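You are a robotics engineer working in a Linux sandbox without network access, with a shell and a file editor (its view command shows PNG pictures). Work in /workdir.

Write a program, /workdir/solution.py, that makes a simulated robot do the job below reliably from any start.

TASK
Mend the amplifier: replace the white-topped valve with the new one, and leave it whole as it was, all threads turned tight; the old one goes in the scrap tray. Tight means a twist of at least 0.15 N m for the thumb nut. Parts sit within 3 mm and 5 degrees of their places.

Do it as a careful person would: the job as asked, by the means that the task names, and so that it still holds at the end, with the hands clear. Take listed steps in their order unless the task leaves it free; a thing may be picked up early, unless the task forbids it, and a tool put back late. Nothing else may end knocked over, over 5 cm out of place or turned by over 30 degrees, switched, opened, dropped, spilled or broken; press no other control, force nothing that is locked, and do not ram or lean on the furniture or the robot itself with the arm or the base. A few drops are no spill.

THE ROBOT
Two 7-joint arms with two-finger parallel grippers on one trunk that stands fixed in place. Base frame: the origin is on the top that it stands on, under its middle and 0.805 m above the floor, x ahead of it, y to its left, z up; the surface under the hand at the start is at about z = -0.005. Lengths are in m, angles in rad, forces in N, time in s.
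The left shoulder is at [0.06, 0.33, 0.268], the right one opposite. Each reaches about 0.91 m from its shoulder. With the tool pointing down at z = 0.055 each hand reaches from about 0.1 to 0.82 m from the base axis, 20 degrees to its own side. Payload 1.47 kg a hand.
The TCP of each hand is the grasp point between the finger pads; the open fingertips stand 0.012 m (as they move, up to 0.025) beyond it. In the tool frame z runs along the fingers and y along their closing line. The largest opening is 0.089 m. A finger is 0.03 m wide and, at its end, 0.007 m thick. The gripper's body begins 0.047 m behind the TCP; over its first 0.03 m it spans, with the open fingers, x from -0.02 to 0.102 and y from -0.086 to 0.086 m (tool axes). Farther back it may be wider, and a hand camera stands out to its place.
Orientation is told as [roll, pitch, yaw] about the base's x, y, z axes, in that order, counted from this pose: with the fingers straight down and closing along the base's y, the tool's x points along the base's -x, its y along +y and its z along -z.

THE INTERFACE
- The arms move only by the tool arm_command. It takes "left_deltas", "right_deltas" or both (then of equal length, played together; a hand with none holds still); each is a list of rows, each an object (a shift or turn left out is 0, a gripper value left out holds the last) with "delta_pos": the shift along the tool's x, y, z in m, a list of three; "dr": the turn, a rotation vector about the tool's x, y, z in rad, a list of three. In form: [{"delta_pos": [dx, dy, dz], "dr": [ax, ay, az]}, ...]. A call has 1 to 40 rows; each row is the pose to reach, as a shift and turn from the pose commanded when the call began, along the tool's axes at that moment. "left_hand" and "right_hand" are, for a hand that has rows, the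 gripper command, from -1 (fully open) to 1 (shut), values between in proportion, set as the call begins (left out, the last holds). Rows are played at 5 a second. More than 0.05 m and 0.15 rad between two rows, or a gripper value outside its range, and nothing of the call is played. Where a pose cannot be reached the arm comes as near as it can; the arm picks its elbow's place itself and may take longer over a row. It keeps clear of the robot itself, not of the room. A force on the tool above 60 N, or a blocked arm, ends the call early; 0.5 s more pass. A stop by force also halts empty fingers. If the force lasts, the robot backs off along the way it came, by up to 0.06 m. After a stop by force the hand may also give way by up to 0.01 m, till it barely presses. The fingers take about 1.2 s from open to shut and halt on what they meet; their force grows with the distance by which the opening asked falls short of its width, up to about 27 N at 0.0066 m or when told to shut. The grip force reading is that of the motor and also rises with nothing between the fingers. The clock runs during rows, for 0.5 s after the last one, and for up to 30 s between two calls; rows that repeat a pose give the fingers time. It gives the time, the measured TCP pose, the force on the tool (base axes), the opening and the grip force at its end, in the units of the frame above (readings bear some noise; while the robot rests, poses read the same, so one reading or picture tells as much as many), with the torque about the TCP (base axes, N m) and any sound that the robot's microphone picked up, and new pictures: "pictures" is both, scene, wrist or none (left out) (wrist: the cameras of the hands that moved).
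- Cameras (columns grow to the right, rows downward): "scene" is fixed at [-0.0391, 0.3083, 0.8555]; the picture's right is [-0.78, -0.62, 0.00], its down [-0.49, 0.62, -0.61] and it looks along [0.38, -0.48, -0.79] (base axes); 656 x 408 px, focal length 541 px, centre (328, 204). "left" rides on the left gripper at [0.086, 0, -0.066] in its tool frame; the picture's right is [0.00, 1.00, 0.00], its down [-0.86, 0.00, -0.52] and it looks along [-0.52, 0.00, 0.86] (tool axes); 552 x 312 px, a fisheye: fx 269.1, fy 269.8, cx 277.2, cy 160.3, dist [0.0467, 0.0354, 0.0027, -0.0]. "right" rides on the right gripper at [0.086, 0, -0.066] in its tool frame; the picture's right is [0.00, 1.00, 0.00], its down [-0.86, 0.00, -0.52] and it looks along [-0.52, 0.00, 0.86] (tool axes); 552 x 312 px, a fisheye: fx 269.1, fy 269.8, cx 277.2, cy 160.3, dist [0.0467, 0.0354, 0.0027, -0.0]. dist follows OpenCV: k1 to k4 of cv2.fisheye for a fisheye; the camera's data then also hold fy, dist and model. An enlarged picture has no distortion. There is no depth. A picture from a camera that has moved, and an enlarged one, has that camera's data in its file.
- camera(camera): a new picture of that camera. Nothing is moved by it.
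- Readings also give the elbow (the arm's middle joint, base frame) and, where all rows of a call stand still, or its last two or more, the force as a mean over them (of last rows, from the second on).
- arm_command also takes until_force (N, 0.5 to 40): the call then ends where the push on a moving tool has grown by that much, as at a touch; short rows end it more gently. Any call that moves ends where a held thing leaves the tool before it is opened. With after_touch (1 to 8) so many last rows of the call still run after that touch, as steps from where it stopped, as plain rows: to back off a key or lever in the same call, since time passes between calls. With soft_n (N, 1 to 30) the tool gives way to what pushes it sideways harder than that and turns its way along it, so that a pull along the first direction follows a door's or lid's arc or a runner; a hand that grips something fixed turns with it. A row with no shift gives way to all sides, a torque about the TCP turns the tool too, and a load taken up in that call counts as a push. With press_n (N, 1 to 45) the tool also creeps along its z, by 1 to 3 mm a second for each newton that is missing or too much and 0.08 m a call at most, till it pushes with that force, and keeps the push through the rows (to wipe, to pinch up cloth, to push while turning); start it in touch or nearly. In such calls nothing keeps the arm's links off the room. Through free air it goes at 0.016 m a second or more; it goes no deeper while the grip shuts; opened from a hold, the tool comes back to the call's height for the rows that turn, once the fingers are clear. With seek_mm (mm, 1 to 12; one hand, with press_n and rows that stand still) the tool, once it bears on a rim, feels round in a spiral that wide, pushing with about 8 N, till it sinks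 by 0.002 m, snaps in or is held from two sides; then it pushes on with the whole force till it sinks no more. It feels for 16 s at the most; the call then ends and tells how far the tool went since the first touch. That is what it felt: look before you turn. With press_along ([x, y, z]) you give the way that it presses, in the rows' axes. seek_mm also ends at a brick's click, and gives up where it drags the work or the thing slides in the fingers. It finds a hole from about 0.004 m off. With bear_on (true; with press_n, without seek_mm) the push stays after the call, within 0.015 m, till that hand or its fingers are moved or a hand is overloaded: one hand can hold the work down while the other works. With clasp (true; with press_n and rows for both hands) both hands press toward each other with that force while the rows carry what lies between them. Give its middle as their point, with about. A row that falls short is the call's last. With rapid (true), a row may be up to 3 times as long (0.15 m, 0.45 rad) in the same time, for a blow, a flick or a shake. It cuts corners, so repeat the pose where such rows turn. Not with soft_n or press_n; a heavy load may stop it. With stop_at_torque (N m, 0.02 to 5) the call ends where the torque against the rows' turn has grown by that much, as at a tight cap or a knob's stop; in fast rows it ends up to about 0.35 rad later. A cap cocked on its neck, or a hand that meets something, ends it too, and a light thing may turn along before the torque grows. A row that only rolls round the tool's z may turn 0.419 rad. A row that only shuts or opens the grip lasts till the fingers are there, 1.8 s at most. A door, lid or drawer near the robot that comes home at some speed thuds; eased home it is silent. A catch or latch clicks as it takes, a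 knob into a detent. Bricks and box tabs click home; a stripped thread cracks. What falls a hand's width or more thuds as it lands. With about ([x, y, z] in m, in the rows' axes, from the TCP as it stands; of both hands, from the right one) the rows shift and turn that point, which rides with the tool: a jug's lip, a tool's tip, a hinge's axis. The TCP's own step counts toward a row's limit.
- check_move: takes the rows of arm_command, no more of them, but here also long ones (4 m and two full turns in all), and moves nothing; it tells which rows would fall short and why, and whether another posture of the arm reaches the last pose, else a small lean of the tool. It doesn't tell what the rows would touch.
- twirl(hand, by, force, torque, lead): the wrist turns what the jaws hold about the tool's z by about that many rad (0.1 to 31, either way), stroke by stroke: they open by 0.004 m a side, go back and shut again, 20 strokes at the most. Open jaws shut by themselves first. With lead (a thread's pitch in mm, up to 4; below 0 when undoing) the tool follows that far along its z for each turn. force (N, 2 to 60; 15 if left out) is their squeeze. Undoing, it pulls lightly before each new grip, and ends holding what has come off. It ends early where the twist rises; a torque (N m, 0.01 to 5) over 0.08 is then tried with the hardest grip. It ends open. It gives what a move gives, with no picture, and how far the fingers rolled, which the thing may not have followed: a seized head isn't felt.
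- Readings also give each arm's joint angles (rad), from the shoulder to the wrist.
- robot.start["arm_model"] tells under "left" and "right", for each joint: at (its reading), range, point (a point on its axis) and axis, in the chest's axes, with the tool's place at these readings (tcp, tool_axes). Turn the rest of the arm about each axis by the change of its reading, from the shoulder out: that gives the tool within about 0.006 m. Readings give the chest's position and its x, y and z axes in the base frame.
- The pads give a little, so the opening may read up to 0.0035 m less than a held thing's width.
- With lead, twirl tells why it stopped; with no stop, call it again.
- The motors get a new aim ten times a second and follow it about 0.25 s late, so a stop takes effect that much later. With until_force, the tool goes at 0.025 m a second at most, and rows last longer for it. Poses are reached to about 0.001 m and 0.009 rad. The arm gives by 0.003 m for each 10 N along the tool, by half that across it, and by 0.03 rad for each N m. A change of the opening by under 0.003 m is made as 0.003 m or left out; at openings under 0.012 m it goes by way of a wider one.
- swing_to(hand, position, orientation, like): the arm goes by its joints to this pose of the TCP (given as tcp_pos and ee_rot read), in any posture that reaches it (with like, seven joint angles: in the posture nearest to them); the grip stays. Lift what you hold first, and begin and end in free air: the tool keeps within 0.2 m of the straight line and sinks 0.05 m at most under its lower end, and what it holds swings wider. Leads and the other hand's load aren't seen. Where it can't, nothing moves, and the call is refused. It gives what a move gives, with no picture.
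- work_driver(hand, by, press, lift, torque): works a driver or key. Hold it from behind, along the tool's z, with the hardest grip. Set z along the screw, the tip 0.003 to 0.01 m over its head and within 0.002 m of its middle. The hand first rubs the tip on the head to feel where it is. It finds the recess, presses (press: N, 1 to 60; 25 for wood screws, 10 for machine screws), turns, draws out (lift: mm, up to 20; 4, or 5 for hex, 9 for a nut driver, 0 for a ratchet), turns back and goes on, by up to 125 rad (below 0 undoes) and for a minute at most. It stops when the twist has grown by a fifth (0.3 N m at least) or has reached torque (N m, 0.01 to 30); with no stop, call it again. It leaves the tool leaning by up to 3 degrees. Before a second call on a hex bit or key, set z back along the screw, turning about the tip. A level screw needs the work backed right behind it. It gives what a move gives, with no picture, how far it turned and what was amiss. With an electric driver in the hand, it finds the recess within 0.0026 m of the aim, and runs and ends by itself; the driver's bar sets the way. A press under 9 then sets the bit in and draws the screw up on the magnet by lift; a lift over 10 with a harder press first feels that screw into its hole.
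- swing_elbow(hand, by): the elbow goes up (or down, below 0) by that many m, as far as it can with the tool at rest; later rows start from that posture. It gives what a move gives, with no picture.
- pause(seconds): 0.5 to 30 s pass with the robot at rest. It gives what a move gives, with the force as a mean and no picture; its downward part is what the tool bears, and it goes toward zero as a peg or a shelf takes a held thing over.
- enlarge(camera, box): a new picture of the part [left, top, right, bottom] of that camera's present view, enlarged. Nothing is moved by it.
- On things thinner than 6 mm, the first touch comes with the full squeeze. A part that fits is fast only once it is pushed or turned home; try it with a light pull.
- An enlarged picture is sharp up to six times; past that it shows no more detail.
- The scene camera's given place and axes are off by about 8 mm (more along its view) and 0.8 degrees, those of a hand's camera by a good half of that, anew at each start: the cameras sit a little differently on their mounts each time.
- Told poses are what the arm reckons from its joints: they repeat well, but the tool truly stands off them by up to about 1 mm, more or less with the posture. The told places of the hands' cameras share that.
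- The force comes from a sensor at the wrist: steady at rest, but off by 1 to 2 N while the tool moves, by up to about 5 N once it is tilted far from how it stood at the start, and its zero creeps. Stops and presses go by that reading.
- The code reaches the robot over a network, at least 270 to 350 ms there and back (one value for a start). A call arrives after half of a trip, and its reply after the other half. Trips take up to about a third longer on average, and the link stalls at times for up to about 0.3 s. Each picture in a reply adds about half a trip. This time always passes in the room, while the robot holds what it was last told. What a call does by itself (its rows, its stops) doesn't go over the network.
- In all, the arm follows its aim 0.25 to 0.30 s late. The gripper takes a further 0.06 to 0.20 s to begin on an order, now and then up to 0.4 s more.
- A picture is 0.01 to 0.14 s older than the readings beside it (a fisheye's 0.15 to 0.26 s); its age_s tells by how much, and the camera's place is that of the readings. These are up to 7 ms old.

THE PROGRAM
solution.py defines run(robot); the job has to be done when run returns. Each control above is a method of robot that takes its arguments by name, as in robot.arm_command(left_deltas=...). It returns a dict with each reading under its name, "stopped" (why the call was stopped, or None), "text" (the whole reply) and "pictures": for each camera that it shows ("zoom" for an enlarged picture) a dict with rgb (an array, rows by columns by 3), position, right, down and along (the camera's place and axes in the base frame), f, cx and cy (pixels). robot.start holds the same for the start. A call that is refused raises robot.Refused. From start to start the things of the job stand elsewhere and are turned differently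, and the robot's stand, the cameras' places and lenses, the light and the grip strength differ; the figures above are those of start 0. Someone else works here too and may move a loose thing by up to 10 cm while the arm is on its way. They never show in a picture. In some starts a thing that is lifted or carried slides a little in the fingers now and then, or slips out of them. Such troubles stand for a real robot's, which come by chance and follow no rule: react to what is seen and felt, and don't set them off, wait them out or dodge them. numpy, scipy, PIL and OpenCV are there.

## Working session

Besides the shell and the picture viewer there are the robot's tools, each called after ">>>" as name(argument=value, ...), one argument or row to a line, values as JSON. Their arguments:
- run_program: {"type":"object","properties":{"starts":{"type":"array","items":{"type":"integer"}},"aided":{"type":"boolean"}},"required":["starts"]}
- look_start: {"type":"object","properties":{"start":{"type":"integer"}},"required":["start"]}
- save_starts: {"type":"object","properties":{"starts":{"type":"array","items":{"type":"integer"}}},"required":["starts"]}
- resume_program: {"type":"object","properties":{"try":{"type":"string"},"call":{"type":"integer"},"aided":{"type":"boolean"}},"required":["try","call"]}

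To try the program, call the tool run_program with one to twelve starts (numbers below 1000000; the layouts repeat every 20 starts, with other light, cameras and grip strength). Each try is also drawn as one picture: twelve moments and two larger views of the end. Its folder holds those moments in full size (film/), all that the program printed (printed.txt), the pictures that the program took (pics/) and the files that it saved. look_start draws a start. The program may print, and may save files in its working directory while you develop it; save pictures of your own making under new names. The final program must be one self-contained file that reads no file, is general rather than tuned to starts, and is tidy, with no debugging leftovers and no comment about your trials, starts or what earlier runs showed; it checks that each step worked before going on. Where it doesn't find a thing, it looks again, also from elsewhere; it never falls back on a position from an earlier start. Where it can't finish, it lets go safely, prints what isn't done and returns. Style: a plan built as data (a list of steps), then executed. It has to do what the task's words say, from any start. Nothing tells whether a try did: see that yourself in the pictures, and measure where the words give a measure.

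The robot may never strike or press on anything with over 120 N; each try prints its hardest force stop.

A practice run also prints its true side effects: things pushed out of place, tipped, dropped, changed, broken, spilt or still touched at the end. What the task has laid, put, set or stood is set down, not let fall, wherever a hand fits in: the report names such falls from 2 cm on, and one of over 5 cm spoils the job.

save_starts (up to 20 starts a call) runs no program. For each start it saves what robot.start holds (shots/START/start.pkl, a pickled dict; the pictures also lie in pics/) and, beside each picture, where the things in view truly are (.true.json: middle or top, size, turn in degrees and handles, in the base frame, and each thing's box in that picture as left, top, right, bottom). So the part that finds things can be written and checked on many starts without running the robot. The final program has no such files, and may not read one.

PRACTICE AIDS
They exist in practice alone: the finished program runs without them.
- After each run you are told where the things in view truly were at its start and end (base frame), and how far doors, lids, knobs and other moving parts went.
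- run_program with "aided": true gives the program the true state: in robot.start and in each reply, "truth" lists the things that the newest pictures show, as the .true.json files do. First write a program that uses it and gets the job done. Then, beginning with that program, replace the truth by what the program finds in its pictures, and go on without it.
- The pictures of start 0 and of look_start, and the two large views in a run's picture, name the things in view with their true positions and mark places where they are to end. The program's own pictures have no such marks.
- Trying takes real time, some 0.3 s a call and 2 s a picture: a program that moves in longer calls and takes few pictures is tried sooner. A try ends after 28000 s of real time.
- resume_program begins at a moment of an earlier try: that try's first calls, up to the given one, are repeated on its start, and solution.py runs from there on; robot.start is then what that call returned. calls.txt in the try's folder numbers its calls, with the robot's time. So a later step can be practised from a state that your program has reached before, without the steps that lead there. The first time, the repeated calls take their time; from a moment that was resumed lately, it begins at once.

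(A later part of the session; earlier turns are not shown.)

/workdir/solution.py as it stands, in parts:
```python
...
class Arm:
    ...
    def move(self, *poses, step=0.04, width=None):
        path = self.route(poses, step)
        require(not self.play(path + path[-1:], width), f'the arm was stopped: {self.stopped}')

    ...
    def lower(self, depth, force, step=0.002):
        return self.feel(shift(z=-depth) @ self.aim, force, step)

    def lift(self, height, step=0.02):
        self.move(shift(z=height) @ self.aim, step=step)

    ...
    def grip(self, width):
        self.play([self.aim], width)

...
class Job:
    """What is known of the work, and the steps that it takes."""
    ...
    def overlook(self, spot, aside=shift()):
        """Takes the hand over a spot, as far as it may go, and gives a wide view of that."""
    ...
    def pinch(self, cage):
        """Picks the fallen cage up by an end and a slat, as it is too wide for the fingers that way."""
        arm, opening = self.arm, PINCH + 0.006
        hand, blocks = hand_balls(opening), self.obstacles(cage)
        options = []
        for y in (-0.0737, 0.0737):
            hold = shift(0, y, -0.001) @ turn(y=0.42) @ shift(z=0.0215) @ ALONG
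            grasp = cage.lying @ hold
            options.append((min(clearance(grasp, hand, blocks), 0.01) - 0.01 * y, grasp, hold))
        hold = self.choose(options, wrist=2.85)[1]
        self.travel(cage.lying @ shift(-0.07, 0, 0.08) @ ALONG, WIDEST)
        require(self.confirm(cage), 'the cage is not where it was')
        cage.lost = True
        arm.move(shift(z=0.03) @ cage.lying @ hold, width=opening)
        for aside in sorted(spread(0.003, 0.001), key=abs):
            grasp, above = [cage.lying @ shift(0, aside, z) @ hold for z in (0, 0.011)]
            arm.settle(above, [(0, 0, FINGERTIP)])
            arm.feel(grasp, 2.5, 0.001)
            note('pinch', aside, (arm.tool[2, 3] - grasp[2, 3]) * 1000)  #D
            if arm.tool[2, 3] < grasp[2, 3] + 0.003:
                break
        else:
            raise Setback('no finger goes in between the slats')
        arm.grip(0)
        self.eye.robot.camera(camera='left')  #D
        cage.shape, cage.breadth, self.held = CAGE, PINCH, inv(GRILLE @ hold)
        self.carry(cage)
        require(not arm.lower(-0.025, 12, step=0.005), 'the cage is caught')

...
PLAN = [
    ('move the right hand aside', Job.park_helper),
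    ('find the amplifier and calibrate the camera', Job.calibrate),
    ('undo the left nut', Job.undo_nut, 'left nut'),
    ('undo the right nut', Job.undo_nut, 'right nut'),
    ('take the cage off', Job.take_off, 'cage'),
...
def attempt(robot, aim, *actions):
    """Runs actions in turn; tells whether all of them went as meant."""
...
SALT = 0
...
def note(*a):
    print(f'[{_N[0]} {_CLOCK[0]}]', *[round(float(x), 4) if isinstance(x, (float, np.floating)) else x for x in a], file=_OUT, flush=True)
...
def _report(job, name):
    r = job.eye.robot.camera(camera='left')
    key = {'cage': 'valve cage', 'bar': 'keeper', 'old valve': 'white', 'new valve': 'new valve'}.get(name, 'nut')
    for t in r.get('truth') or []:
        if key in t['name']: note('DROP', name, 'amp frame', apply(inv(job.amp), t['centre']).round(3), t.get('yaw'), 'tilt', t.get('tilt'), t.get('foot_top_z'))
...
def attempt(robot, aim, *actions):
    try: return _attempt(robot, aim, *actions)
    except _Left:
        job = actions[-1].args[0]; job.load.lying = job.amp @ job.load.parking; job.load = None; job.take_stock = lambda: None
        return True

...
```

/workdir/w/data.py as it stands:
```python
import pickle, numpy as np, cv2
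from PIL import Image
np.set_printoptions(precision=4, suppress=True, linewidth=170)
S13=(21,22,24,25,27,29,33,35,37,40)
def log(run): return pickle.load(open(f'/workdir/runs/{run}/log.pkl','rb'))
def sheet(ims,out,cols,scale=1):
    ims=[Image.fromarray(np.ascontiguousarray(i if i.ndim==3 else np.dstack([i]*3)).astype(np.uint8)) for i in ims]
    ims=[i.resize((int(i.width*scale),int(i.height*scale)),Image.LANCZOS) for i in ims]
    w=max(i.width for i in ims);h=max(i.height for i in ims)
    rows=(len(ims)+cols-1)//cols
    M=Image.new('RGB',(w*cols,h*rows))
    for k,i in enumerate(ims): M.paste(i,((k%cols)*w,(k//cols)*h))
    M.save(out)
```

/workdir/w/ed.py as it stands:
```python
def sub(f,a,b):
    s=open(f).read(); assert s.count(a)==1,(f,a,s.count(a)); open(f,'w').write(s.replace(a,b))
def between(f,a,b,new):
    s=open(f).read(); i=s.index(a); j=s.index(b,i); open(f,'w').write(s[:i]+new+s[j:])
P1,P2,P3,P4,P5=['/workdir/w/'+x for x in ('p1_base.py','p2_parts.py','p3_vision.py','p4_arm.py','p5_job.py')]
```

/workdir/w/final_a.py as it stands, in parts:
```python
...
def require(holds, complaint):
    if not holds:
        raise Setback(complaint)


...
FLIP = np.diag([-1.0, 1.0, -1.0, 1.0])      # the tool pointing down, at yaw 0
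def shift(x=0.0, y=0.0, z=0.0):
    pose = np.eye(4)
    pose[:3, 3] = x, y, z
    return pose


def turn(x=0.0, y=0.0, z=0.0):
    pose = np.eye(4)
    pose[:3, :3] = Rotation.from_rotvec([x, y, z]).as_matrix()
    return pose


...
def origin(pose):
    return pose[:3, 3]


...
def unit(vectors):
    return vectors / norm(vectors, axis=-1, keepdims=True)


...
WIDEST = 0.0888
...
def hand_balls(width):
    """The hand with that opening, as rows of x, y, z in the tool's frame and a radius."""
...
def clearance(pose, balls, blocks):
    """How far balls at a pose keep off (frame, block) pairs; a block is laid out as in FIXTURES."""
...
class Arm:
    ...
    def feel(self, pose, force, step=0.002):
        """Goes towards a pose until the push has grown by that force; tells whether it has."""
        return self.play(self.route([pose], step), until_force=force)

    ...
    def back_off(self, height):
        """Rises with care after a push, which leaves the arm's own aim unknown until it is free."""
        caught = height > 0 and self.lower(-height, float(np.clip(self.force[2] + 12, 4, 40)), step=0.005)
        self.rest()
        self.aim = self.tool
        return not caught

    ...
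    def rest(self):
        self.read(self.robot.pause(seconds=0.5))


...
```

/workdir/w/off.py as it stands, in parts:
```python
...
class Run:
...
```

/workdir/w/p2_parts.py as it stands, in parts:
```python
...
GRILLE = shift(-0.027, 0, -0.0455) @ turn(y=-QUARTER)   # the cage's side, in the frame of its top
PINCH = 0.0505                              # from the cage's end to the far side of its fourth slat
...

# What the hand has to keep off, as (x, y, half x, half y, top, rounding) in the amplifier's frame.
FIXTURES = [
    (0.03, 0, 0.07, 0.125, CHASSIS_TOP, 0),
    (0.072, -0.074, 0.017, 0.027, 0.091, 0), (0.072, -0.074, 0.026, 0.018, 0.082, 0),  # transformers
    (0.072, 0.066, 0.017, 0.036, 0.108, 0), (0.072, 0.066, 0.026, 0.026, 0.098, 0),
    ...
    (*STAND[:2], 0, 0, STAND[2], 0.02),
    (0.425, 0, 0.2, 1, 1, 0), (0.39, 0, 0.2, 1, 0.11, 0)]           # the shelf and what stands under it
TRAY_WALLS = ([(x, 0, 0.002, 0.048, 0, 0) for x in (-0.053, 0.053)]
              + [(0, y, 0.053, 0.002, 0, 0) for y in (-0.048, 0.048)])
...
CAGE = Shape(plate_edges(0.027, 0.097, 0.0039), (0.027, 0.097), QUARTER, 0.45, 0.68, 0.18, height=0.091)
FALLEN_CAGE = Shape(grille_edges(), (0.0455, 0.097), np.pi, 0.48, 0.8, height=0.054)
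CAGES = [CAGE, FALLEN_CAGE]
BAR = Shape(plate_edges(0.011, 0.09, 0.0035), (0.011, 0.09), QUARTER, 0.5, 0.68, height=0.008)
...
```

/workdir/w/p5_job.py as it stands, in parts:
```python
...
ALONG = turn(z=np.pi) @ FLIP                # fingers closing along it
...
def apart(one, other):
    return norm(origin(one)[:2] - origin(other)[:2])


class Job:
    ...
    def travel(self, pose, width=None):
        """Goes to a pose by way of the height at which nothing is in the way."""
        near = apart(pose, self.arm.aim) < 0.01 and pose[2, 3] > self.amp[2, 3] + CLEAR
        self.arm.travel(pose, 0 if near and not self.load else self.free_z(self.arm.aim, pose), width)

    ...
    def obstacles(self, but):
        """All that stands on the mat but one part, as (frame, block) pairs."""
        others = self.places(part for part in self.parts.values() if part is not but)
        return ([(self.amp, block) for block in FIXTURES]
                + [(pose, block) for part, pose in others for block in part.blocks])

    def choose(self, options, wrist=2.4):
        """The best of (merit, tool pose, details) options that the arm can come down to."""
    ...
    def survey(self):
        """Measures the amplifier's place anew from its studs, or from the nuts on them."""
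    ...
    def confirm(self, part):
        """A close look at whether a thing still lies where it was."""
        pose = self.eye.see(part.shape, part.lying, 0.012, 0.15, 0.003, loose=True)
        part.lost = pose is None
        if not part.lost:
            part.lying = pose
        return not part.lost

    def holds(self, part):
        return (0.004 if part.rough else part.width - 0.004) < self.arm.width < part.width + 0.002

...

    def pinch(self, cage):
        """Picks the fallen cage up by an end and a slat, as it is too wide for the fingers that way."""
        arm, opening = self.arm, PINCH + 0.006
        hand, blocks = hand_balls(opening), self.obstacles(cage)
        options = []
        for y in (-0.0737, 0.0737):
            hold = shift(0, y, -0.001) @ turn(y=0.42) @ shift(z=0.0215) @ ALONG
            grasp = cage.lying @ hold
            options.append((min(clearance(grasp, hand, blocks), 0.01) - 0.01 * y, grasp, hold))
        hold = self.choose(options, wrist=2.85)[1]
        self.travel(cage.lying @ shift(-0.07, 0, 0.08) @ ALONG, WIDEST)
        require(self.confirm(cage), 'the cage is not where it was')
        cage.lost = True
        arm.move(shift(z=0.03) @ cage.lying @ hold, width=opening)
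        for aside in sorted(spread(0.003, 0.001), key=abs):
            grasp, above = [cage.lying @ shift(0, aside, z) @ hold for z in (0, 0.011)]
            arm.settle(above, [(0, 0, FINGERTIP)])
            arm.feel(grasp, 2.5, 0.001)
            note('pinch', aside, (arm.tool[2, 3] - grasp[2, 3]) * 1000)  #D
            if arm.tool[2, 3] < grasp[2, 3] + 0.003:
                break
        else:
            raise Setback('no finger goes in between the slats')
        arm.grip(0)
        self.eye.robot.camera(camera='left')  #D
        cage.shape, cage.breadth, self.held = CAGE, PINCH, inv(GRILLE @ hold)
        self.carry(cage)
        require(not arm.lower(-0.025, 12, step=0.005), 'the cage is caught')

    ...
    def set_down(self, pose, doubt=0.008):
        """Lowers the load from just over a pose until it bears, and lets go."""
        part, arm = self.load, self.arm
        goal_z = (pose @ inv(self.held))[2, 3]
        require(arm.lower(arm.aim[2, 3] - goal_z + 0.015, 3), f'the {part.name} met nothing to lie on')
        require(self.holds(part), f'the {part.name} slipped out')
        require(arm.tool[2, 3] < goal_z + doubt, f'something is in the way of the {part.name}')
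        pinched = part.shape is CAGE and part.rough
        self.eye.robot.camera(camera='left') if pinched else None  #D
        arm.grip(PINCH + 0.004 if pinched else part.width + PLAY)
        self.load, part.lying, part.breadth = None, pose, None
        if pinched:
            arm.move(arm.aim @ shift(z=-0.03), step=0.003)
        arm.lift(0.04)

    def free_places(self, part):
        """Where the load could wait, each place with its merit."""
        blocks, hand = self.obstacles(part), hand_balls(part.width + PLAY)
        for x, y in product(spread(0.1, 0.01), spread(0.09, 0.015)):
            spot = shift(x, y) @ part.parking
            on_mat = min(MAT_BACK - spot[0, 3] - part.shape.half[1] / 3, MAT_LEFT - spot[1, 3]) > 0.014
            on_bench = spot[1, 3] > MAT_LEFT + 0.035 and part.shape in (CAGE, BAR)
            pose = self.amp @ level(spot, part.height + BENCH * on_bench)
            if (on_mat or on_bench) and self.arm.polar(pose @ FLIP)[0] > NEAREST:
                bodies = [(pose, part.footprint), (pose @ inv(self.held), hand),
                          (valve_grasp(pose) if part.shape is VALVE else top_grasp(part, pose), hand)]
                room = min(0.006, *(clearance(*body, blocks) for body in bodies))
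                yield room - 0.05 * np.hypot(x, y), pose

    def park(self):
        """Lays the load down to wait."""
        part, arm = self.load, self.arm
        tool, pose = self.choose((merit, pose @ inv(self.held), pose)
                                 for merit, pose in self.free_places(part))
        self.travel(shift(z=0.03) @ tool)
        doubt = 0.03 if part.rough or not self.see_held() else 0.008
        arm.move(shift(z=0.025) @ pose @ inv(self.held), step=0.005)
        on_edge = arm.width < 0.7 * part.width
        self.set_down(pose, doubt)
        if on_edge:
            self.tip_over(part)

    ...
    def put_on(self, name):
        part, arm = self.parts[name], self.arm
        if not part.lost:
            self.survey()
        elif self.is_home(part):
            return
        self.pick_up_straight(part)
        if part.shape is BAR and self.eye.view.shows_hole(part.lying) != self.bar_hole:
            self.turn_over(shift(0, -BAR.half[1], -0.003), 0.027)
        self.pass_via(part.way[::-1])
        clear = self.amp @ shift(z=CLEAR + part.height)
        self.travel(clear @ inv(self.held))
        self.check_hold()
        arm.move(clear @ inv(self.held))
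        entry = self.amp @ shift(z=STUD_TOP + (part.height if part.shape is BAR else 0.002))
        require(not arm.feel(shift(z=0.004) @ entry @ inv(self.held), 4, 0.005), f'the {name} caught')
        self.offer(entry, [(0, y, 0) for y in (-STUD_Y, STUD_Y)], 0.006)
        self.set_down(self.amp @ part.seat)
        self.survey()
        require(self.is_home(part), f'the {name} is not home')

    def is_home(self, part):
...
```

```bash
cd /workdir/w && cat > /tmp/t.py <<'E'
import sys; sys.path.insert(0,'/workdir/w')
from off import *
import glob
SH=(0.425, 0, 0.2, 1, 1, 0)
for d in sorted(glob.glob('/workdir/runs/0[34]*_*')):
    try: r=Run(os.path.basename(d))
    except Exception: continue
    worst=(1,0)
    for n,k,rep in r.log:
        if n not in('arm_command','swing_to'): continue
        tool=shift(*rep['left_tcp_pos'])@turn(*Rotation.from_euler('xyz',rep['left_ee_rot']).as_rotvec())@FLIP
        c=clearance(tool,hand_balls(0),[(r.amp,SH)])
        if 'left wrist leant' in rep['text'] or ('blocked' in rep['text'] and 'left hand' in rep['text']): print('   HIT',r.name,rep['n'],round(c,3),origin(inv(r.amp)@tool).round(3))
        else: worst=min(worst,(c,rep['n'],tool[2,3]))
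    if worst[0]<0.005: print(r.name,np.round(worst,3))
E
python3 /tmp/t.py | head -50
```

```text
   HIT 032_start204 239 0.193 [ 0.005 -0.302  0.039]
   HIT 032_start217 239 0.161 [ 0.037 -0.231  0.038]
033_start227 [ -0.044 188.      0.308]
   HIT 041_start341 524 -0.028 [0.026 0.608 0.232]
   HIT 041_start341 527 -0.028 [0.021 0.607 0.236]
   HIT 041_start341 587 0.0 [0.146 0.399 0.218]
041_start341 [ -0.028 523.      0.149]
```

```bash
cd /workdir/w && python3 - <<'E'
from ed import *
sub(P2,'''# What the hand has to keep off, as (x, y, half x, half y, top, rounding) in the amplifier's frame.
FIXTURES = [
''','''# What the hand has to keep off, as (x, y, half x, half y, top, rounding) in the amplifier's frame.
SHELF = (0.425, 0, 0.2, 1, 1, 0)
FIXTURES = [
''')
sub(P2,'''    (0.425, 0, 0.2, 1, 1, 0), (0.39, 0, 0.2, 1, 0.11, 0)]           # the shelf and what stands under it
''','''    SHELF, (0.39, 0, 0.2, 1, 0.11, 0)]                                                 # and what is under it
''')
sub(P5,'''        near = apart(pose, self.arm.aim) < 0.01 and''','''        require(clearance(pose, hand_balls(0), [(self.amp, SHELF)]) > 0, 'the shelf is in the way')
        near = apart(pose, self.arm.aim) < 0.01 and''')
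sub(P5,'''        self.set_down(self.amp @ part.seat)
        self.survey()
''','''        self.set_down(self.amp @ part.seat)
        part.lost = True
        self.survey()
''')
between(P5,'    def pinch(self, cage):',"        require(self.confirm(cage)",'''    def pinch(self, cage):
        """Picks the fallen cage up by an end and a slat, as it is too wide for the fingers that way.

        Only a hand that leans to its top, camera first, can stand it up; any other just moves it.
        """
        arm, opening = self.arm, PINCH + 0.006
        hand, blocks = hand_balls(opening), self.obstacles(cage)
        options = []
        for y, lean, side in product((-0.0737, 0.0737), (0.42, -0.42), (0, np.pi)):
            hold = shift(0, y, -0.001) @ turn(y=lean) @ turn(z=side) @ shift(z=0.0215) @ ALONG
            lookout = cage.lying @ turn(z=side) @ shift(-0.07, 0, 0.08) @ ALONG
            room = min(0.01, *(clearance(tool, hand, blocks) for tool in (cage.lying @ hold, lookout)))
            rights = lean > 0 and not side
            options.append((room - 0.01 * y + 0.008 * rights, cage.lying @ hold, hold, lookout, rights))
        _, hold, lookout, rights = self.choose(options, wrist=2.6)
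        self.travel(lookout, WIDEST)
''')
sub(P5,'''        cage.shape, cage.breadth, self.held = CAGE, PINCH, inv(GRILLE @ hold)
''','''        cage.breadth = PINCH
        cage.shape, self.held = (CAGE, inv(GRILLE @ hold)) if rights else (FALLEN_CAGE, inv(hold))
''')
sub(P5,'pinched = part.shape is CAGE and part.rough','pinched = part.shape in CAGES and part.rough')
sub(P5,'and part.shape in (CAGE, BAR)\n            pose = self.amp','and part.shape in (*CAGES, BAR)\n            pose = self.amp')
sub(P5,'on_edge = arm.width < 0.7 * part.width','on_edge = part.shape is BAR and arm.width < 0.7 * part.width')
E
grep -n "chose" /workdir/runs/04[01]_*/notes.txt /workdir/runs/039_*/notes.txt | awk '{print}' | grep -E " -?0\.4[0-9]+ *\]| -?0\.4[0-9]+ +-?0\.[0-9]+ *\]" | cut -c14-140 | head -30; grep -n "footprint" p?_*.py
```

```text
/040_start265/notes.txt:35:[440 944.0] chose 0.019 [ 0.4449  1.0172  0.0624  0.5198 -0.417   0.0104]
/040_start265/notes.txt:107:[515 1103.0] chose 0.0151 [ 0.4943  0.6961  0.062  -2.4604  0.4173 -0.0816]
/040_start265/notes.txt:217:[629 1358.0] chose 0.0151 [ 0.4408  0.6097  0.0618 -2.4399  0.4084 -0.1079]
/041_start315/notes.txt:465:[429 881.1] chose 0.0107 [ 0.2939  0.802   0.0629 -2.4714  0.4143 -0.0439]
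/041_start315/notes.txt:522:[489 1007.7] chose 0.0107 [ 0.4383  0.5664  0.0636  0.8204 -0.4109  0.0727]
/041_start321/notes.txt:466:[428 880.3] chose 0.0107 [ 0.392   0.7707  0.0669 -2.6709  0.401  -0.1392]
/041_start321/notes.txt:517:[482 998.6] chose 0.0107 [ 0.4851  0.5279  0.0677  1.1385 -0.416  -0.0441]
/041_start341/notes.txt:457:[419 875.3] chose 0.0107 [ 0.461   0.5694  0.0687  0.8343 -0.41    0.0618]
/041_start341/notes.txt:512:[477 994.9] chose 0.0107 [ 0.3439  0.7085  0.0683 -2.2973  0.4149 -0.0096]
/041_start341/notes.txt:628:[586 1247.2] chose 0.0107 [ 0.4849  0.3479  0.0701  2.8238 -0.0507 -0.4282]
p2_parts.py:126:    def footprint(self):
p5_job.py:77:        points = [(0, 0, FINGERTIP), *(apply(self.held, self.load.footprint[:, :3]) if self.load else [])]
p5_job.py:425:                bodies = [(pose, part.footprint), (pose @ inv(self.held), hand),
```

```bash
cd /workdir/w && python3 - <<'E'
from ed import *
sub(P5,"self.choose(options, wrist=2.6)","self.choose(options, wrist=2.85)")
E
cat > tip.py <<'E'

def _try(job, *a):
    return any(attempt(job.eye.robot, 'test', *([job.recover] if k else []), partial(*a)) for k in range(4))
def _tip_test(job):
    cage, arm = job.parts['cage'], job.arm
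    seed = int(abs(job.eye.error[0]) * 1e9) + SALT; rng = np.random.default_rng(seed)
    for n in range(ROUNDS):
        sense = 1 if n == 1 else -1
        if not _try(job, job.pick_up_straight, cage): raise SystemExit
        note('ROUND', n)
        spot = job.amp @ shift([rng.uniform(0.0, 0.06), -0.055, rng.uniform(0.06, 0.11)][n], rng.uniform(0.38, 0.55), 0.091) @ turn(z=rng.uniform(-0.2, 0.6))
        job.travel(shift(z=0.03) @ spot @ inv(job.held))
        arm.move(shift(z=0.015) @ spot @ turn(y=0.55 * sense) @ inv(job.held)); arm.lower(0.03, 2); arm.grip(WIDEST); arm.move(arm.aim @ shift(z=-0.04)); arm.lift(0.08)
        job.load, cage.lying, cage.lost = None, spot, True
        job.overlook(spot); note('TIPPED', sense); _report(job, 'cage')
ROUNDS = 3
_put = Job.put_on; _DONE = []
def _put_on(job, name):
    if not _DONE: _DONE.append(1); _tip_test(job)
    _put(job, name)
PLAN[12] = ('put the cage on', _put_on, 'cage')
E
python3 build.py skip="(5,6,7,8,9,10,11)" stop="set the right nut on" && cat tip.py >> ../solution.py
```

```text
1676 lines
```

>>> run_program(
  starts=[321,315,341,262,267,269],
  aided=true,
)

```text
start 321: the program ran to its end; ended at 830 s after 381 calls; force stops 0; side effects: none; picture: runs/042_start321/film.png
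truly, at the start (base frame, m): valve cage middle [0.335, 0.024, 0.093], turned -96.0 degrees; preamp valve middle [0.34, 0.068, 0.077], turned -96.0 degrees; mains valve middle [0.33, -0.02, 0.081], turned -96.0 degrees; new valve middle [0.298, -0.14, 0.015], turned 52.0 degrees; thumb nut middle [0.344, 0.105, 0.145], turned -96.0 degrees; thumb nut middle [0.326, -0.058, 0.145], turned -96.0 degrees; white-topped valve middle [0.335, 0.024, 0.084], turned -96.0 degrees; scrap tray top [0.316, -0.281, 0.008], turned -96.0 degrees; fret rubber middle [0.541, -0.271, 0.488], turned -93.0 degrees; fret file middle [0.585, -0.023, 0.483], turned -109.0 degrees; guitar slide middle [0.613, 0.114, 0.505], turned -97.0 degrees; amplifier middle [0.365, 0.02, 0.077], turned -96.0 degrees; guitar slide middle [0.673, 0.107, 0.505], turned -98.0 degrees; guitar slide middle [0.678, 0.165, 0.505], turned -96.0 degrees; scrap tray middle [0.316, -0.281, 0.017], turned -96.0 degrees; amplifier leaflet middle [0.55, -0.135, 0.139], turned -103.0 degrees
truly, at the end (base frame, m): keeper bar middle [0.335, 0.024, 0.119], turned -96.0 degrees; valve cage middle [0.335, 0.024, 0.093], turned -96.0 degrees; preamp valve middle [0.34, 0.068, 0.077], turned -96.0 degrees; mains valve middle [0.331, -0.02, 0.081], turned -96.0 degrees; new valve middle [0.299, -0.14, 0.015], turned 52.0 degrees; thumb nut middle [0.454, 0.271, 0.011], turned -122.0 degrees; thumb nut middle [0.449, 0.232, 0.011], turned -107.0 degrees; white-topped valve middle [0.335, 0.024, 0.084], turned -96.0 degrees; scrap tray top [0.316, -0.281, 0.008], turned -96.0 degrees; amplifier middle [0.365, 0.021, 0.077], turned -96.0 degrees; amplifier board middle [0.319, 0.016, 0.01], turned -96.0 degrees;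 amplifier leaflet middle [0.55, -0.135, 0.139], turned -103.0 degrees; scrap tray middle [0.316, -0.281, 0.017], turned -96.0 degrees; felt polishing block middle [0.221, -0.406, 0.013], turned -96.0 degrees; fret rubber middle [0.541, -0.271, 0.488], turned -93.0 degrees; open wax tin middle [0.38, -0.424, 0.005], turned -96.0 degrees
truly, parts that move: bench tuner switch turns from 0 (shut) to 50 (open) degrees: -0 at the start, -0 to -0 on the way, -0 at the end; battery tester test button slides from 0 (shut) to 4 (open) mm: -0 at the start, -0 to -0 on the way, -0 at the end; height gauge switch turns from 0 (shut) to 50 (open) degrees: -0 at the start, -0 to -0 on the way, -0 at the end; strings drawer slides from 0 (shut) to 336 (open) mm: 0 at the start, 0 to 0 on the way, 0 at the end; height gauge slider slides from 0 (shut) to 58 (open) mm: 0 at the start, 0 to 0 on the way, 0 at the end
calls 381 clock 829.5 wall 1047 cpu 72

start 315: the program ran to its end; ended at 909 s after 410 calls; force stops 0; side effects: none; picture: runs/042_start315/film.png
truly, at the start (base frame, m): 
truly, at the end (base frame, m): keeper bar middle [0.341, 0.005, 0.115], turned -92.0 degrees; valve cage middle [0.342, 0.005, 0.088], turned 88.0 degrees; preamp valve middle [0.343, 0.049, 0.072], turned -92.0 degrees; mains valve middle [0.34, -0.039, 0.076], turned -92.0 degrees; new valve middle [0.327, -0.161, 0.01], turned 9.0 degrees; thumb nut middle [0.441, 0.26, 0.006], turned -125.0 degrees; thumb nut middle [0.44, 0.222, 0.006], turned -3.0 degrees; white-topped valve middle [0.341, 0.005, 0.079], turned -92.0 degrees; scrap tray top [0.201, -0.141, 0.004], turned -103.0 degrees; amplifier middle [0.371, 0.004, 0.072], turned -92.0 degrees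; amplifier board middle [0.326, -0.005, 0.005], turned -92.0 degrees; amplifier leaflet middle [0.587, -0.092, 0.134], turned -96.0 degrees; scrap tray middle [0.201, -0.141, 0.012], turned -103.0 degrees; fret file middle [0.59, -0.059, 0.478], turned -98.0 degrees; bench tuner switch middle [0.559, 0.272, 0.035], turned to -0.0 degrees (shut 0.0, open 50.0); felt polishing block middle [0.26, -0.433, 0.009], turned -92.0 degrees
truly, parts that move: bench tuner switch turns from 0 (shut) to 50 (open) degrees: -0 at the start, -0 to -0 on the way, -0 at the end; battery tester test button slides from 0 (shut) to 4 (open) mm: -0 at the start, -0 to -0 on the way, -0 at the end; height gauge switch turns from 0 (shut) to 50 (open) degrees: -0 at the start, -0 to -0 on the way, -0 at the end; height gauge slider slides from 0 (shut) to 58 (open) mm: 0 at the start, 0 to 0 on the way, 0 at the end
Setback while trying to test: the cage is not where it was
calls 410 clock 908.1 wall 1143 cpu 89

start 341: the program ran to its end; ended at 567 s after 255 calls; force stops 0; side effects: none; picture: runs/042_start341/film.png
truly, at the start (base frame, m): valve cage middle [0.335, 0.024, 0.093], turned -96.0 degrees; preamp valve middle [0.34, 0.068, 0.077], turned -96.0 degrees; mains valve middle [0.33, -0.02, 0.081], turned -96.0 degrees; new valve middle [0.298, -0.14, 0.015], turned 52.0 degrees; thumb nut middle [0.344, 0.105, 0.145], turned -96.0 degrees; thumb nut middle [0.326, -0.058, 0.145], turned -96.0 degrees; white-topped valve middle [0.335, 0.024, 0.084], turned -96.0 degrees; scrap tray top [0.316, -0.281, 0.008], turned -96.0 degrees; fret rubber middle [0.541, -0.271, 0.488], turned -93.0 degrees; fret file middle [0.585, -0.023, 0.483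], turned -109.0 degrees; guitar slide middle [0.613, 0.114, 0.505], turned -97.0 degrees; guitar slide middle [0.619, 0.171, 0.505], turned -94.0 degrees; amplifier middle [0.365, 0.02, 0.077], turned -96.0 degrees; guitar slide middle [0.624, 0.234, 0.505], turned -94.0 degrees; punch stand middle [0.617, -0.376, 0.501], turned 83.0 degrees; guitar slide middle [0.673, 0.107, 0.505], turned -98.0 degrees
truly, at the end (base frame, m): keeper bar middle [0.335, 0.024, 0.119], turned -96.0 degrees; valve cage middle [0.334, 0.024, 0.093], turned -97.0 degrees; preamp valve middle [0.34, 0.068, 0.077], turned -96.0 degrees; mains valve middle [0.33, -0.02, 0.081], turned -96.0 degrees; new valve middle [0.298, -0.14, 0.015], turned 52.0 degrees; thumb nut middle [0.454, 0.271, 0.011], turned -123.0 degrees; thumb nut middle [0.449, 0.233, 0.011], turned -115.0 degrees; white-topped valve middle [0.335, 0.024, 0.084], turned -96.0 degrees; scrap tray top [0.316, -0.281, 0.008], turned -96.0 degrees; amplifier middle [0.365, 0.021, 0.077], turned -96.0 degrees; amplifier board middle [0.319, 0.016, 0.01], turned -96.0 degrees; amplifier leaflet middle [0.55, -0.135, 0.139], turned -103.0 degrees; scrap tray middle [0.316, -0.281, 0.017], turned -96.0 degrees; bench tuner switch middle [0.572, 0.274, 0.04], turned to -0.0 degrees (shut 0.0, open 50.0); fret file middle [0.585, -0.023, 0.483], turned -109.0 degrees; felt polishing block middle [0.221, -0.406, 0.013], turned -96.0 degrees
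truly, parts that move: bench tuner switch turns from 0 (shut) to 50 (open) degrees: -0 at the start, -0 to -0 on the way, -0 at the end; battery tester test button slides from 0 (shut) to 4 (open) mm: -0 at the start, -0 to -0 on the way, -0 at the end; height gauge switch turns from 0 (shut) to 50 (open) degrees: -0 at the start, -0 to -0 on the way, -0 at the end; height gauge slider slides from 0 (shut) to 58 (open) mm: 0 at the start, 0 to 0 on the way, 0 at the end
Setback while trying to put the cage on: what was held slipped out
Setback while trying to put the cage on: what was held slipped out
calls 255 clock 566.7 wall 750 cpu 44

start 262: the program ran to its end; ended at 777 s after 353 calls; force stops 0; side effects: none; picture: runs/042_start262/film.png
truly, at the start (base frame, m): valve cage middle [0.299, 0.121, 0.092], turned -92.0 degrees; new valve middle [0.318, -0.04, 0.014], turned 82.0 degrees; thumb nut middle [0.302, 0.203, 0.144], turned -92.0 degrees; thumb nut middle [0.297, 0.04, 0.145], turned 117.0 degrees; scrap tray top [0.234, -0.164, 0.008], turned -94.0 degrees; amplifier middle [0.329, 0.121, 0.076], turned -92.0 degrees; guitar slide middle [0.631, 0.413, 0.505], turned -89.0 degrees; bench tuner switch middle [0.514, 0.391, 0.039], turned to -0.0 degrees (shut 0.0, open 50.0); amplifier board middle [0.284, 0.112, 0.009], turned -92.0 degrees; amplifier leaflet middle [0.528, 0.008, 0.138], turned -96.0 degrees; battery tester test button middle [0.541, 0.537, 0.036], slid to -0.0 (shut 0.0, open 0.004); scrap tray middle [0.234, -0.164, 0.016], turned -94.0 degrees
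truly, at the end (base frame, m): keeper bar middle [0.299, 0.122, 0.119], turned -92.0 degrees; valve cage middle [0.299, 0.121, 0.092], turned 88.0 degrees; preamp valve middle [0.301, 0.166, 0.076], turned -92.0 degrees; mains valve middle [0.298, 0.078, 0.08], turned -92.0 degrees; new valve middle [0.318, -0.037, 0.014], turned 82.0 degrees; thumb nut middle [0.397, 0.378, 0.01], turned -124.0 degrees; thumb nut middle [0.395, 0.339, 0.01], turned -50.0 degrees; white-topped valve middle [0.299, 0.122, 0.083], turned -92.0 degrees; scrap tray top [0.234, -0.164, 0.008], turned -94.0 degrees; amplifier middle [0.329, 0.121, 0.076], turned -92.0 degrees; amplifier board middle [0.284, 0.112, 0.009], turned -92.0 degrees; amplifier leaflet middle [0.528, 0.008, 0.138], turned -96.0 degrees; scrap tray middle [0.234, -0.164, 0.016], turned -94.0 degrees; bench tuner switch middle [0.514, 0.391, 0.039], turned to -0.0 degrees (shut 0.0, open 50.0)
truly, parts that move: bench tuner switch turns from 0 (shut) to 50 (open) degrees: -0 at the start, -0 to -0 on the way, -0 at the end; battery tester test button slides from 0 (shut) to 4 (open) mm: -0 at the start, -0 to -0 on the way, -0 at the end; cloths drawer slides from 0 (shut) to 336 (open) mm: 34.8 at the start, 34.8 to 34.8 on the way, 34.8 at the end; height gauge switch turns from 0 (shut) to 50 (open) degrees: -0 at the start, -0 to -0 on the way, -0 at the end; strings drawer slides from 0 (shut) to 336 (open) mm: 0 at the start, 0 to 0 on the way, 0 at the end; height gauge slider slides from 0 (shut) to 58 (open) mm: 0 at the start, 0 to 0 on the way, 0 at the end; coil meter range dial turns from 0 (shut) to 140 (open) degrees: 65.4 at the start, 65.4 to 65.4 on the way, 65.4 at the end
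calls 353 clock 776.5 wall 987 cpu 63

start 267: the program ran to its end; ended at 416 s after 193 calls; force stops 0; side effects: va cage is still touched; picture: runs/042_start267/film.png
truly, at the start (base frame, m): valve cage middle [0.323, 0.1, 0.093], turned -85.0 degrees; preamp valve middle [0.319, 0.144, 0.077], turned -85.0 degrees; mains valve middle [0.327, 0.056, 0.081], turned -85.0 degrees; new valve middle [0.379, -0.086, 0.015], turned 50.0 degrees; thumb nut middle [0.316, 0.182, 0.146], turned 163.0 degrees; thumb nut middle [0.33, 0.018, 0.147], turned -146.0 degrees; white-topped valve middle [0.323, 0.1, 0.084], turned -85.0 degrees; scrap tray top [0.214, -0.071, 0.009], turned 164.0 degrees; amplifier middle [0.353, 0.103, 0.077], turned -85.0 degrees; amplifier leaflet middle [0.585, 0.009, 0.139], turned -92.0 degrees; scrap tray middle [0.214, -0.071, 0.017], turned 164.0 degrees; amplifier board middle [0.309, 0.089, 0.01], turned -85.0 degrees; felt polishing block middle [0.296, -0.344, 0.014], turned -85.0 degrees; open wax tin middle [0.456, -0.33, 0.006], turned 95.0 degrees; bench tuner switch middle [0.505, 0.392, 0.04], turned to -0.0 degrees (shut 0.0, open 50.0)
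truly, at the end (base frame, m): keeper bar middle [0.323, 0.1, 0.12], turned -85.0 degrees; valve cage middle [0.312, 0.493, 0.054], turned -74.0 degrees; preamp valve middle [0.319, 0.144, 0.077], turned -85.0 degrees; mains valve middle [0.327, 0.056, 0.081], turned -85.0 degrees; new valve middle [0.38, -0.084, 0.015], turned 50.0 degrees; thumb nut middle [0.39, 0.367, 0.011], turned -121.0 degrees; thumb nut middle [0.393, 0.326, 0.011], turned 150.0 degrees; white-topped valve middle [0.323, 0.1, 0.084], turned -85.0 degrees; scrap tray top [0.214, -0.071, 0.009], turned 164.0 degrees; battery tester test button middle [0.515, 0.54, 0.037], slid to -0.0 (shut 0.0, open 0.004); bench tuner switch middle [0.505, 0.392, 0.04], turned to -0.0 degrees (shut 0.0, open 50.0); nut blank middle [0.409, 0.67, 0.002], turned -85.0 degrees; battery tester middle [0.547, 0.581, 0.061], turned -85.0 degrees; strings drawer middle [0.073, 0.47, -0.133], slid to 0.0 (shut 0.0, open 0.336); height gauge switch middle [0.526, 0.75, 0.113], turned to -0.0 degrees (shut 0.0, open 50.0); nine-volt battery middle [0.162, 0.802, 0.008], turned -85.0 degrees
truly, parts that move: bench tuner switch turns from 0 (shut) to 50 (open) degrees: -0 at the start, -0 to -0 on the way, -0 at the end; battery tester test button slides from 0 (shut) to 4 (open) mm: -0 at the start, -0 to -0 on the way, -0 at the end; cloths drawer slides from 0 (shut) to 336 (open) mm: 26.6 at the start, 26.6 to 26.6 on the way, 26.6 at the end; height gauge switch turns from 0 (shut) to 50 (open) degrees: -0 at the start, -0 to -0 on the way, -0 at the end; strings drawer slides from 0 (shut) to 336 (open) mm: 0 at the start, 0 to 0 on the way, 0 at the end; height gauge slider slides from 0 (shut) to 58 (open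) mm: 0 at the start, 0 to 0 on the way, 0 at the end
Setback while trying to put the cage on: the left arm could not reach
Setback while trying to put the cage on: the left arm could not reach
Setback while trying to put the cage on: the left arm could not reach
Setback while trying to put the cage on: the left arm could not reach
Setback while trying to put the cage on: the left arm could not reach
Setback while trying to free the hands: the left arm could not reach
Setback while trying to take the hands clear: the left arm could not reach
Not done: put the cage on; set the right nut on; tighten the right nut; set the left nut on; tighten the left nut; see that the old valve is still in the tray; take the hands clear
calls 193 clock 416.2 wall 561 cpu 14

start 269: the program ran to its end; ended at 848 s after 376 calls; force stops 0; side effects: none; picture: runs/042_start269/film.png
truly, at the start (base frame, m): valve cage middle [0.323, 0.083, 0.096], turned -88.0 degrees; preamp valve middle [0.321, 0.127, 0.08], turned -88.0 degrees; new valve middle [0.25, -0.111, 0.018], turned -13.0 degrees; thumb nut middle [0.32, 0.165, 0.149], turned 77.0 degrees; thumb nut middle [0.327, 0.001, 0.148], turned -88.0 degrees; white-topped valve middle [0.323, 0.083, 0.087], turned -88.0 degrees; scrap tray top [0.315, -0.211, 0.012], turned 95.0 degrees; fret rubber middle [0.596, -0.187, 0.494], turned -90.0 degrees; fret file middle [0.584, 0.026, 0.486], turned -89.0 degrees; amplifier middle [0.353, 0.085, 0.08], turned -88.0 degrees; guitar slide middle [0.644, 0.218, 0.509], turned -89.0 degrees; amplifier board middle [0.309, 0.073, 0.013], turned -88.0 degrees; amplifier leaflet middle [0.566, 0.001, 0.142], turned -94.0 degrees; guitar slide middle [0.572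, 0.455, 0.509], turned -89.0 degrees; bench tuner switch middle [0.519, 0.367, 0.043], turned to -0.0 degrees (shut 0.0, open 50.0); scrap tray middle [0.315, -0.211, 0.02], turned 95.0 degrees
truly, at the end (base frame, m): keeper bar middle [0.324, 0.084, 0.123], turned -88.0 degrees; valve cage middle [0.324, 0.084, 0.096], turned -88.0 degrees; new valve middle [0.252, -0.111, 0.018], turned -13.0 degrees; thumb nut middle [0.403, 0.347, 0.014], turned 150.0 degrees; thumb nut middle [0.405, 0.307, 0.014], turned -100.0 degrees; white-topped valve middle [0.324, 0.084, 0.087], turned -88.0 degrees; scrap tray top [0.315, -0.211, 0.012], turned 95.0 degrees; amplifier middle [0.354, 0.085, 0.08], turned -88.0 degrees; amplifier board middle [0.309, 0.073, 0.013], turned -88.0 degrees; amplifier leaflet middle [0.566, 0.001, 0.142], turned -94.0 degrees; scrap tray middle [0.315, -0.211, 0.02], turned 95.0 degrees; fret file middle [0.584, 0.026, 0.486], turned -89.0 degrees; guitar slide middle [0.584, 0.216, 0.509], turned -88.0 degrees; felt polishing block middle [0.277, -0.359, 0.017], turned -88.0 degrees; guitar slide middle [0.581, 0.273, 0.509], turned -85.0 degrees
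truly, parts that move: bench tuner switch turns from 0 (shut) to 50 (open) degrees: -0 at the start, -0 to -0 on the way, -0 at the end; battery tester test button slides from 0 (shut) to 4 (open) mm: -0 at the start, -0 to -0 on the way, -0 at the end; height gauge switch turns from 0 (shut) to 50 (open) degrees: -0 at the start, -0 to -0 on the way, -0 at the end; height gauge slider slides from 0 (shut) to 58 (open) mm: 0 at the start, 0 to 0 on the way, 0 at the end
calls 376 clock 846.8 wall 1066 cpu 71
```

```bash
cd /workdir && for s in 321 315 341 262 269; do echo == $s; grep -E "ROUND|TIPPED|DROP|pinch|SETBACK" runs/042_start$s/notes.txt | cut -c1-130; done; tail -32 runs/042_start267/notes.txt | sed -e 's/ T \[[^]]*\]//' -e 's/  */ /g' | cut -c1-330
```

```text
== 321
[190 419.4] ROUND 0
[200 443.1] TIPPED -1
[201 443.1] DROP cage amp frame [-0.009  0.418  0.024] -92.0 tilt 90 [-0.005, 0.061]
[213 476.8] pinch 0.0 0.0702
[244 536.9] ROUND 1
[254 561.5] TIPPED 1
[255 561.5] DROP cage amp frame [-0.031  0.386  0.025] 76.0 tilt 89 [-0.005, 0.063]
[271 593.8] pinch 0.0 -0.014
[303 655.0] ROUND 2
[313 681.0] TIPPED -1
[314 681.0] DROP cage amp frame [0.068 0.47  0.018] 80.0 tilt 90 [-0.005, 0.049]
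[329 723.2] pinch 0.0 -0.3433
== 315
[189 421.1] ROUND 0
[199 445.8] TIPPED -1
[200 445.8] DROP cage amp frame [-0.011  0.438  0.023] -65.0 tilt 90 [-0.009, 0.055]
[213 479.1] pinch 0.0 0.1233
[232 523.0] SETBACK test the cage is not where it was
[252 567.4] pinch 0.0 0.03
[278 623.1] ROUND 1
[288 647.7] TIPPED 1
[289 647.7] DROP cage amp frame [-0.037  0.55   0.018] -74.0 tilt 90 [-0.009, 0.045]
[304 679.2] pinch 0.0 -0.0296
[331 735.0] ROUND 2
[341 760.1] TIPPED -1
[342 760.1] DROP cage amp frame [0.054 0.464 0.018] -94.0 tilt 90 [-0.009, 0.045]
[358 804.8] pinch 0.0 0.3041
== 341
[179 412.9] ROUND 0
[180 417.8] SETBACK put the cage on what was held slipped out
[210 477.9] SETBACK put the cage on what was held slipped out
== 262
[184 413.8] ROUND 0
[194 438.8] TIPPED -1
[195 438.8] DROP cage amp frame [0.033 0.521 0.019] -64.0 tilt 90 [-0.005, 0.049]
[207 473.6] pinch 0.0 0.5347
[239 536.7] ROUND 1
[249 562.6] TIPPED 1
[250 562.6] DROP cage amp frame [-0.028  0.431  0.024] 79.0 tilt 90 [-0.005, 0.059]
[269 599.4] pinch 0.0 -0.1476
[297 657.3] ROUND 2
[307 683.1] TIPPED -1
[308 683.1] DROP cage amp frame [0.103 0.466 0.042] 90.0 tilt 14 [-0.005, 0.096]
== 269
[182 420.9] ROUND 0
[192 445.3] TIPPED -1
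[193 445.3] DROP cage amp frame [0.005 0.512 0.018] -56.0 tilt 90 [-0.001, 0.053]
[207 482.9] pinch 0.0 -0.0589
[237 546.1] ROUND 1
[247 571.3] TIPPED 1
[248 571.3] DROP cage amp frame [-0.043  0.515  0.018] 110.0 tilt 90 [-0.001, 0.053]
[263 603.8] pinch 0.0 0.34
[292 662.8] ROUND 2
[302 687.8] TIPPED -1
[303 687.8] DROP cage amp frame [0.062 0.475 0.018] 111.0 tilt 90 [-0.001, 0.053]
[323 738.1] pinch 0.0 -0.1811
[164 370.7] . l [0.2629 0.6677 0.087 ] e [0.9 0.1 0.3] [-1. 1. -2.] w 0.0685 F [ 0.1 0.2 -0.8] q [ 0.4 -0. -1.4 2.5 -0.1 0.6 -0.9] {'until_force': 5} ['head pan, tilt: [0.182, 1.124]']
[165 372.4] . l [0.2629 0.6676 0.0835] e [ 0.9 -0. 0.8] [-1. 1. -2.] w 0.0685 F [-0.1 0. -0.8] q [ 0.4 0. -1.4 2.5 0. 0.6 -1. ] {'until_force': 3} ['head pan, tilt: [0.182, 1.124]']
[166 373.6] . l [0.263 0.6676 0.0835] e [ 1. -0. 0.8] [-1. 1. -2.] w 0.0685 F [-0.2 0. -0.8] q [ 0.4 0. -1.4 2.5 0. 0.6 -1. ] ['head pan, tilt: [0.182, 1.124]']
[167 374.9] . l [0.263 0.6676 0.0835] e [ 1.5 -0. 0.8] [-1. 1. -3.] w 0.0685 F [-0.1 0. -0.8] q [ 0.4 0. -1.4 2.5 0. 0.6 -1. ] ['head pan, tilt: [0.182, 1.124]']
[168 376.1] . l [0.2622 0.6674 0.0823] e [ 1.3 -0.2 -0.4] [-2. 1. -4.] w 0.0685 F [ 0.1 0.2 -0.8] q [ 0.4 0. -1.4 2.5 0. 0.6 -1. ] ['head pan, tilt: [0.182, 1.124]']
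[169 378.5] . l [0.2619 0.6677 0.0835] e [1. 0.1 0.8] [ 0. 2. -4.] w 0.0541 F [-0.2 0.1 0. ] q [ 0.4 0. -1.4 2.5 0. 0.6 -0.9] ['head pan, tilt: [0.182, 1.124]']
[170 380.4] . l [0.2616 0.6678 0.1085] e [0.7 0.2 0.8] [ 3. 2. -2.] w 0.0541 F [ 0. 0.1 -3.5] q [ 0.2 -0.2 -1.3 2.5 -0.3 0.7 -0.7] {'until_force': 12} ['head pan, tilt: [0.182, 1.124]']
[170 380.4] ROUND 0
[171 384.8] . l [0.2996 0.4822 0.2068] e [ 0.1 -0.6 -0.7] [ 2. 3. -3.] w 0.0541 F [-0.1 0. -3.1] q [ 0.3 -0.9 -0.7 2.6 -0.6 1.3 -1.3] ['head pan, tilt: [0.182, 1.124]']
[172 389.2] . l [0.3 0.4826 0.1219] e [ 0.5 -0.2 -0.5] [ 1. 2. -1.] w 0.0541 F [-0.1 0.1 -3.2] q [ 0.3 -0.7 -0.9 2.8 -0.7 1. -1.3] {'until_force': 6} ['head pan, tilt: [0.182, 1.124]']
[174 392.9] . l [0.3018 0.4832 0.1076] e [ 0.8 -0. -0.2] [ 2. 3. -1.] w 0.0541 F [ 0.4 0.5 -3.4] q [-0.1 -1. -1.2 3.2 -1.4 0.5 -1.2] ['head pan, tilt: [0.182, 1.124]']
[175 395.5] . l [0.3016 0.4831 0.0941] e [ 0.6 -0.1 16.3] [ 4. 5. -1.] w 0.0541 F [ 0.3 0.4 -3.1] q [-0.1 -1. -1.3 3.1 -1.6 0.4 -1.1] {'until_force': 2} ['head pan, tilt: [0.182, 1.124]', "stopped in row 9 (left hand): the force on the tool changed by as much as was asked; the commanded pose now lies on the row's line, as far al
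[176 397.1] . l [0.3015 0.4833 0.094 ] e [-0.1 0.2 -0.1] [-2. -1. -0.] w 0.0888 F [ 0. 0.5 -0.9] q [-0.1 -1. -1.3 3.1 -1.6 0.4 -1.1] ['head pan, tilt: [0.182, 1.124]']
[177 398.2] . l [0.2987 0.4829 0.0981] e [ 17. 5.9 -30.2] [ 0. 0. -0.] w 0.0888 F [ 0. 0.6 -1.1] q [-0.1 -1. -1.3 3.2 -1.5 0.5 -1.2] ["left hand out of reach, approached as far as the arm can: row 1 (row 1: the arm would meet the robot's body; short by 0.035 m and 0.0 rad)", 'head pan, tilt: [0.182, 1.124]']
[177 398.2] SETBACK put the cage on the left arm could not reach
[179 400.6] . l [0.2987 0.4827 0.0979] e [ 0. -0.2 -0.2] [-2. -1. -0.] w 0.0888 F [-0.2 0.6 -1.1] q [-0.1 -1. -1.3 3.2 -1.5 0.5 -1.2] ['head pan, tilt: [0.182, 1.124]']
[180 401.6] . l [0.2986 0.4828 0.0988] e [ -0.1 -0.1 -151.3] [-2. -1. -0.] w 0.0888 F [ 0.3 0.4 -1.1] q [-0.1 -1. -1.3 3.2 -1.5 0.5 -1.2] {'until_force': 10.9} ["left hand out of reach, approached as far as the arm can: row 1 (row 1: the arm would meet the robot's body; short by 0.004 m and 0.0 rad)", 'head pan, tilt: [0.182, 1.
[180 401.6] SETBACK put the cage on the left arm could not reach
[182 404.0] . l [0.2986 0.4828 0.0988] e [0. 0. 0.] [-0. -0. 0.] w 0.0888 F [ 0.3 0.2 -1.2] q [-0.1 -1. -1.3 3.2 -1.5 0.5 -1.2] ['head pan, tilt: [0.182, 1.124]']
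[183 405.1] . l [0.2986 0.4828 0.0988] e [ 0. 0. -96.4] [-0. -0. 0.] w 0.0888 F [ 0.3 0.2 -1.2] q [-0.1 -1. -1.3 3.2 -1.5 0.5 -1.2] {'until_force': 10.8} ["left hand out of reach, approached as far as the arm can: row 1 (row 1: the arm would meet the robot's body; short by 0.005 m and 0.0 rad)", 'head pan, tilt: [0.182, 1.124]']
[183 405.1] SETBACK put the cage on the left arm could not reach
[185 407.4] . l [0.2986 0.4828 0.0988] e [0. 0. 0.] [-0. -0. 0.] w 0.0888 F [ 0.2 0.3 -1.1] q [-0.1 -1. -1.3 3.2 -1.5 0.5 -1.2] ['head pan, tilt: [0.182, 1.124]']
[186 408.4] . l [0.2986 0.4828 0.0988] e [ 0. 0. -96.4] [-0. -0. 0.] w 0.0888 F [ 0.3 0.2 -1.2] q [-0.1 -1. -1.3 3.2 -1.5 0.5 -1.2] {'until_force': 10.9} ["left hand out of reach, approached as far as the arm can: row 1 (row 1: the arm would meet the robot's body; short by 0.005 m and 0.0 rad)", 'head pan, tilt: [0.182, 1.124]']
[186 408.4] SETBACK put the cage on the left arm could not reach
[188 410.8] . l [0.2986 0.4828 0.0988] e [0. 0. 0.] [-0. -0. 0.] w 0.0888 F [ 0.2 0.3 -1.1] q [-0.1 -1. -1.3 3.2 -1.5 0.5 -1.2] ['head pan, tilt: [0.182, 1.124]']
[189 411.8] . l [0.2986 0.4828 0.0988] e [ 0. 0. -96.4] [-0. -0. 0.] w 0.0888 F [ 0.3 0.3 -1.2] q [-0.1 -1. -1.3 3.2 -1.5 0.5 -1.2] {'until_force': 10.9} ["left hand out of reach, approached as far as the arm can: row 1 (row 1: the arm would meet the robot's body; short by 0.005 m and 0.0 rad)", 'head pan, tilt: [0.182, 1.124]']
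[189 411.8] SETBACK put the cage on the left arm could not reach
[191 414.1] . l [0.2986 0.4828 0.0988] e [0. 0. 0.] [-0. -0. 0.] w 0.0888 F [ 0.3 0.2 -1.1] q [-0.1 -1. -1.3 3.2 -1.5 0.5 -1.2] ['head pan, tilt: [0.182, 1.124]']
[192 415.1] . l [0.2986 0.4828 0.0988] e [ 0. 0. -96.4] [-0. -0. 0.] w 0.0888 F [ 0.3 0.2 -1.2] q [-0.1 -1. -1.3 3.2 -1.5 0.5 -1.2] {'until_force': 10.9} ["left hand out of reach, approached as far as the arm can: row 1 (row 1: the arm would meet the robot's body; short by 0.005 m and 0.0 rad)", 'head pan, tilt: [0.182, 1.124]']
[192 415.1] SETBACK free the hands the left arm could not reach
[193 416.2] . l [0.2986 0.4828 0.0988] e [ -1.4 232.8 -261.2] [ 82. -542. 280.] w 0.0888 F [ 0.2 0.3 -1.3] q [-0.1 -1. -1.3 3.2 -1.5 0.5 -1.2] ["left hand out of reach, approached as far as the arm can: row 1 (row 1: the arm would meet the robot's body; short by 0.033 m and 0.0 rad)", 'head pan, tilt: [0.182, 1.124]']
[193 416.2] SETBACK take the hands clear the left arm could not reach
```

```bash
cd /workdir/w && python3 - <<'E'
from ed import *
between(P4,'    def back_off(self, height):','        self.rest()\n        self.aim = self.tool\n        return not caught','''    def back_off(self, height, outwards=0.0):
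        """Rises with care after a push, which leaves the arm's own aim unknown until it is free."""
        free = shift(*outwards * unit(origin(self.aim)[:2] - self.shoulder[:2]), height) @ self.aim
        caught = height > 0 and self.feel(free, float(np.clip(self.force[2] + 12, 4, 40)), 0.005)
''')
between(P5,'''        arm.rest()
        free_z = self.free_z(arm.tool)''','        if self.helper.tool[2, 3] < 0.35:','''        outwards = 0.07 if "meet the robot's body" in arm.text else 0
        arm.rest()
        free_z = self.free_z(arm.tool)
        if not (self.load and self.holds(self.load) and arm.back_off(free_z - arm.tool[2, 3], outwards)):
            if self.load:
                self.load.lying, self.load.lost, self.load = arm.tool @ self.held, True, None
            arm.grip(min(arm.width + 0.01, WIDEST))
            require(arm.back_off(free_z - arm.tool[2, 3], outwards), 'the hand is caught')
''')
E
python3 build.py run="042_start267:put the cage:177:cage" stop="set the right nut on"
```

```text
resume 042_start267 call 177 398.2
1678 lines
```

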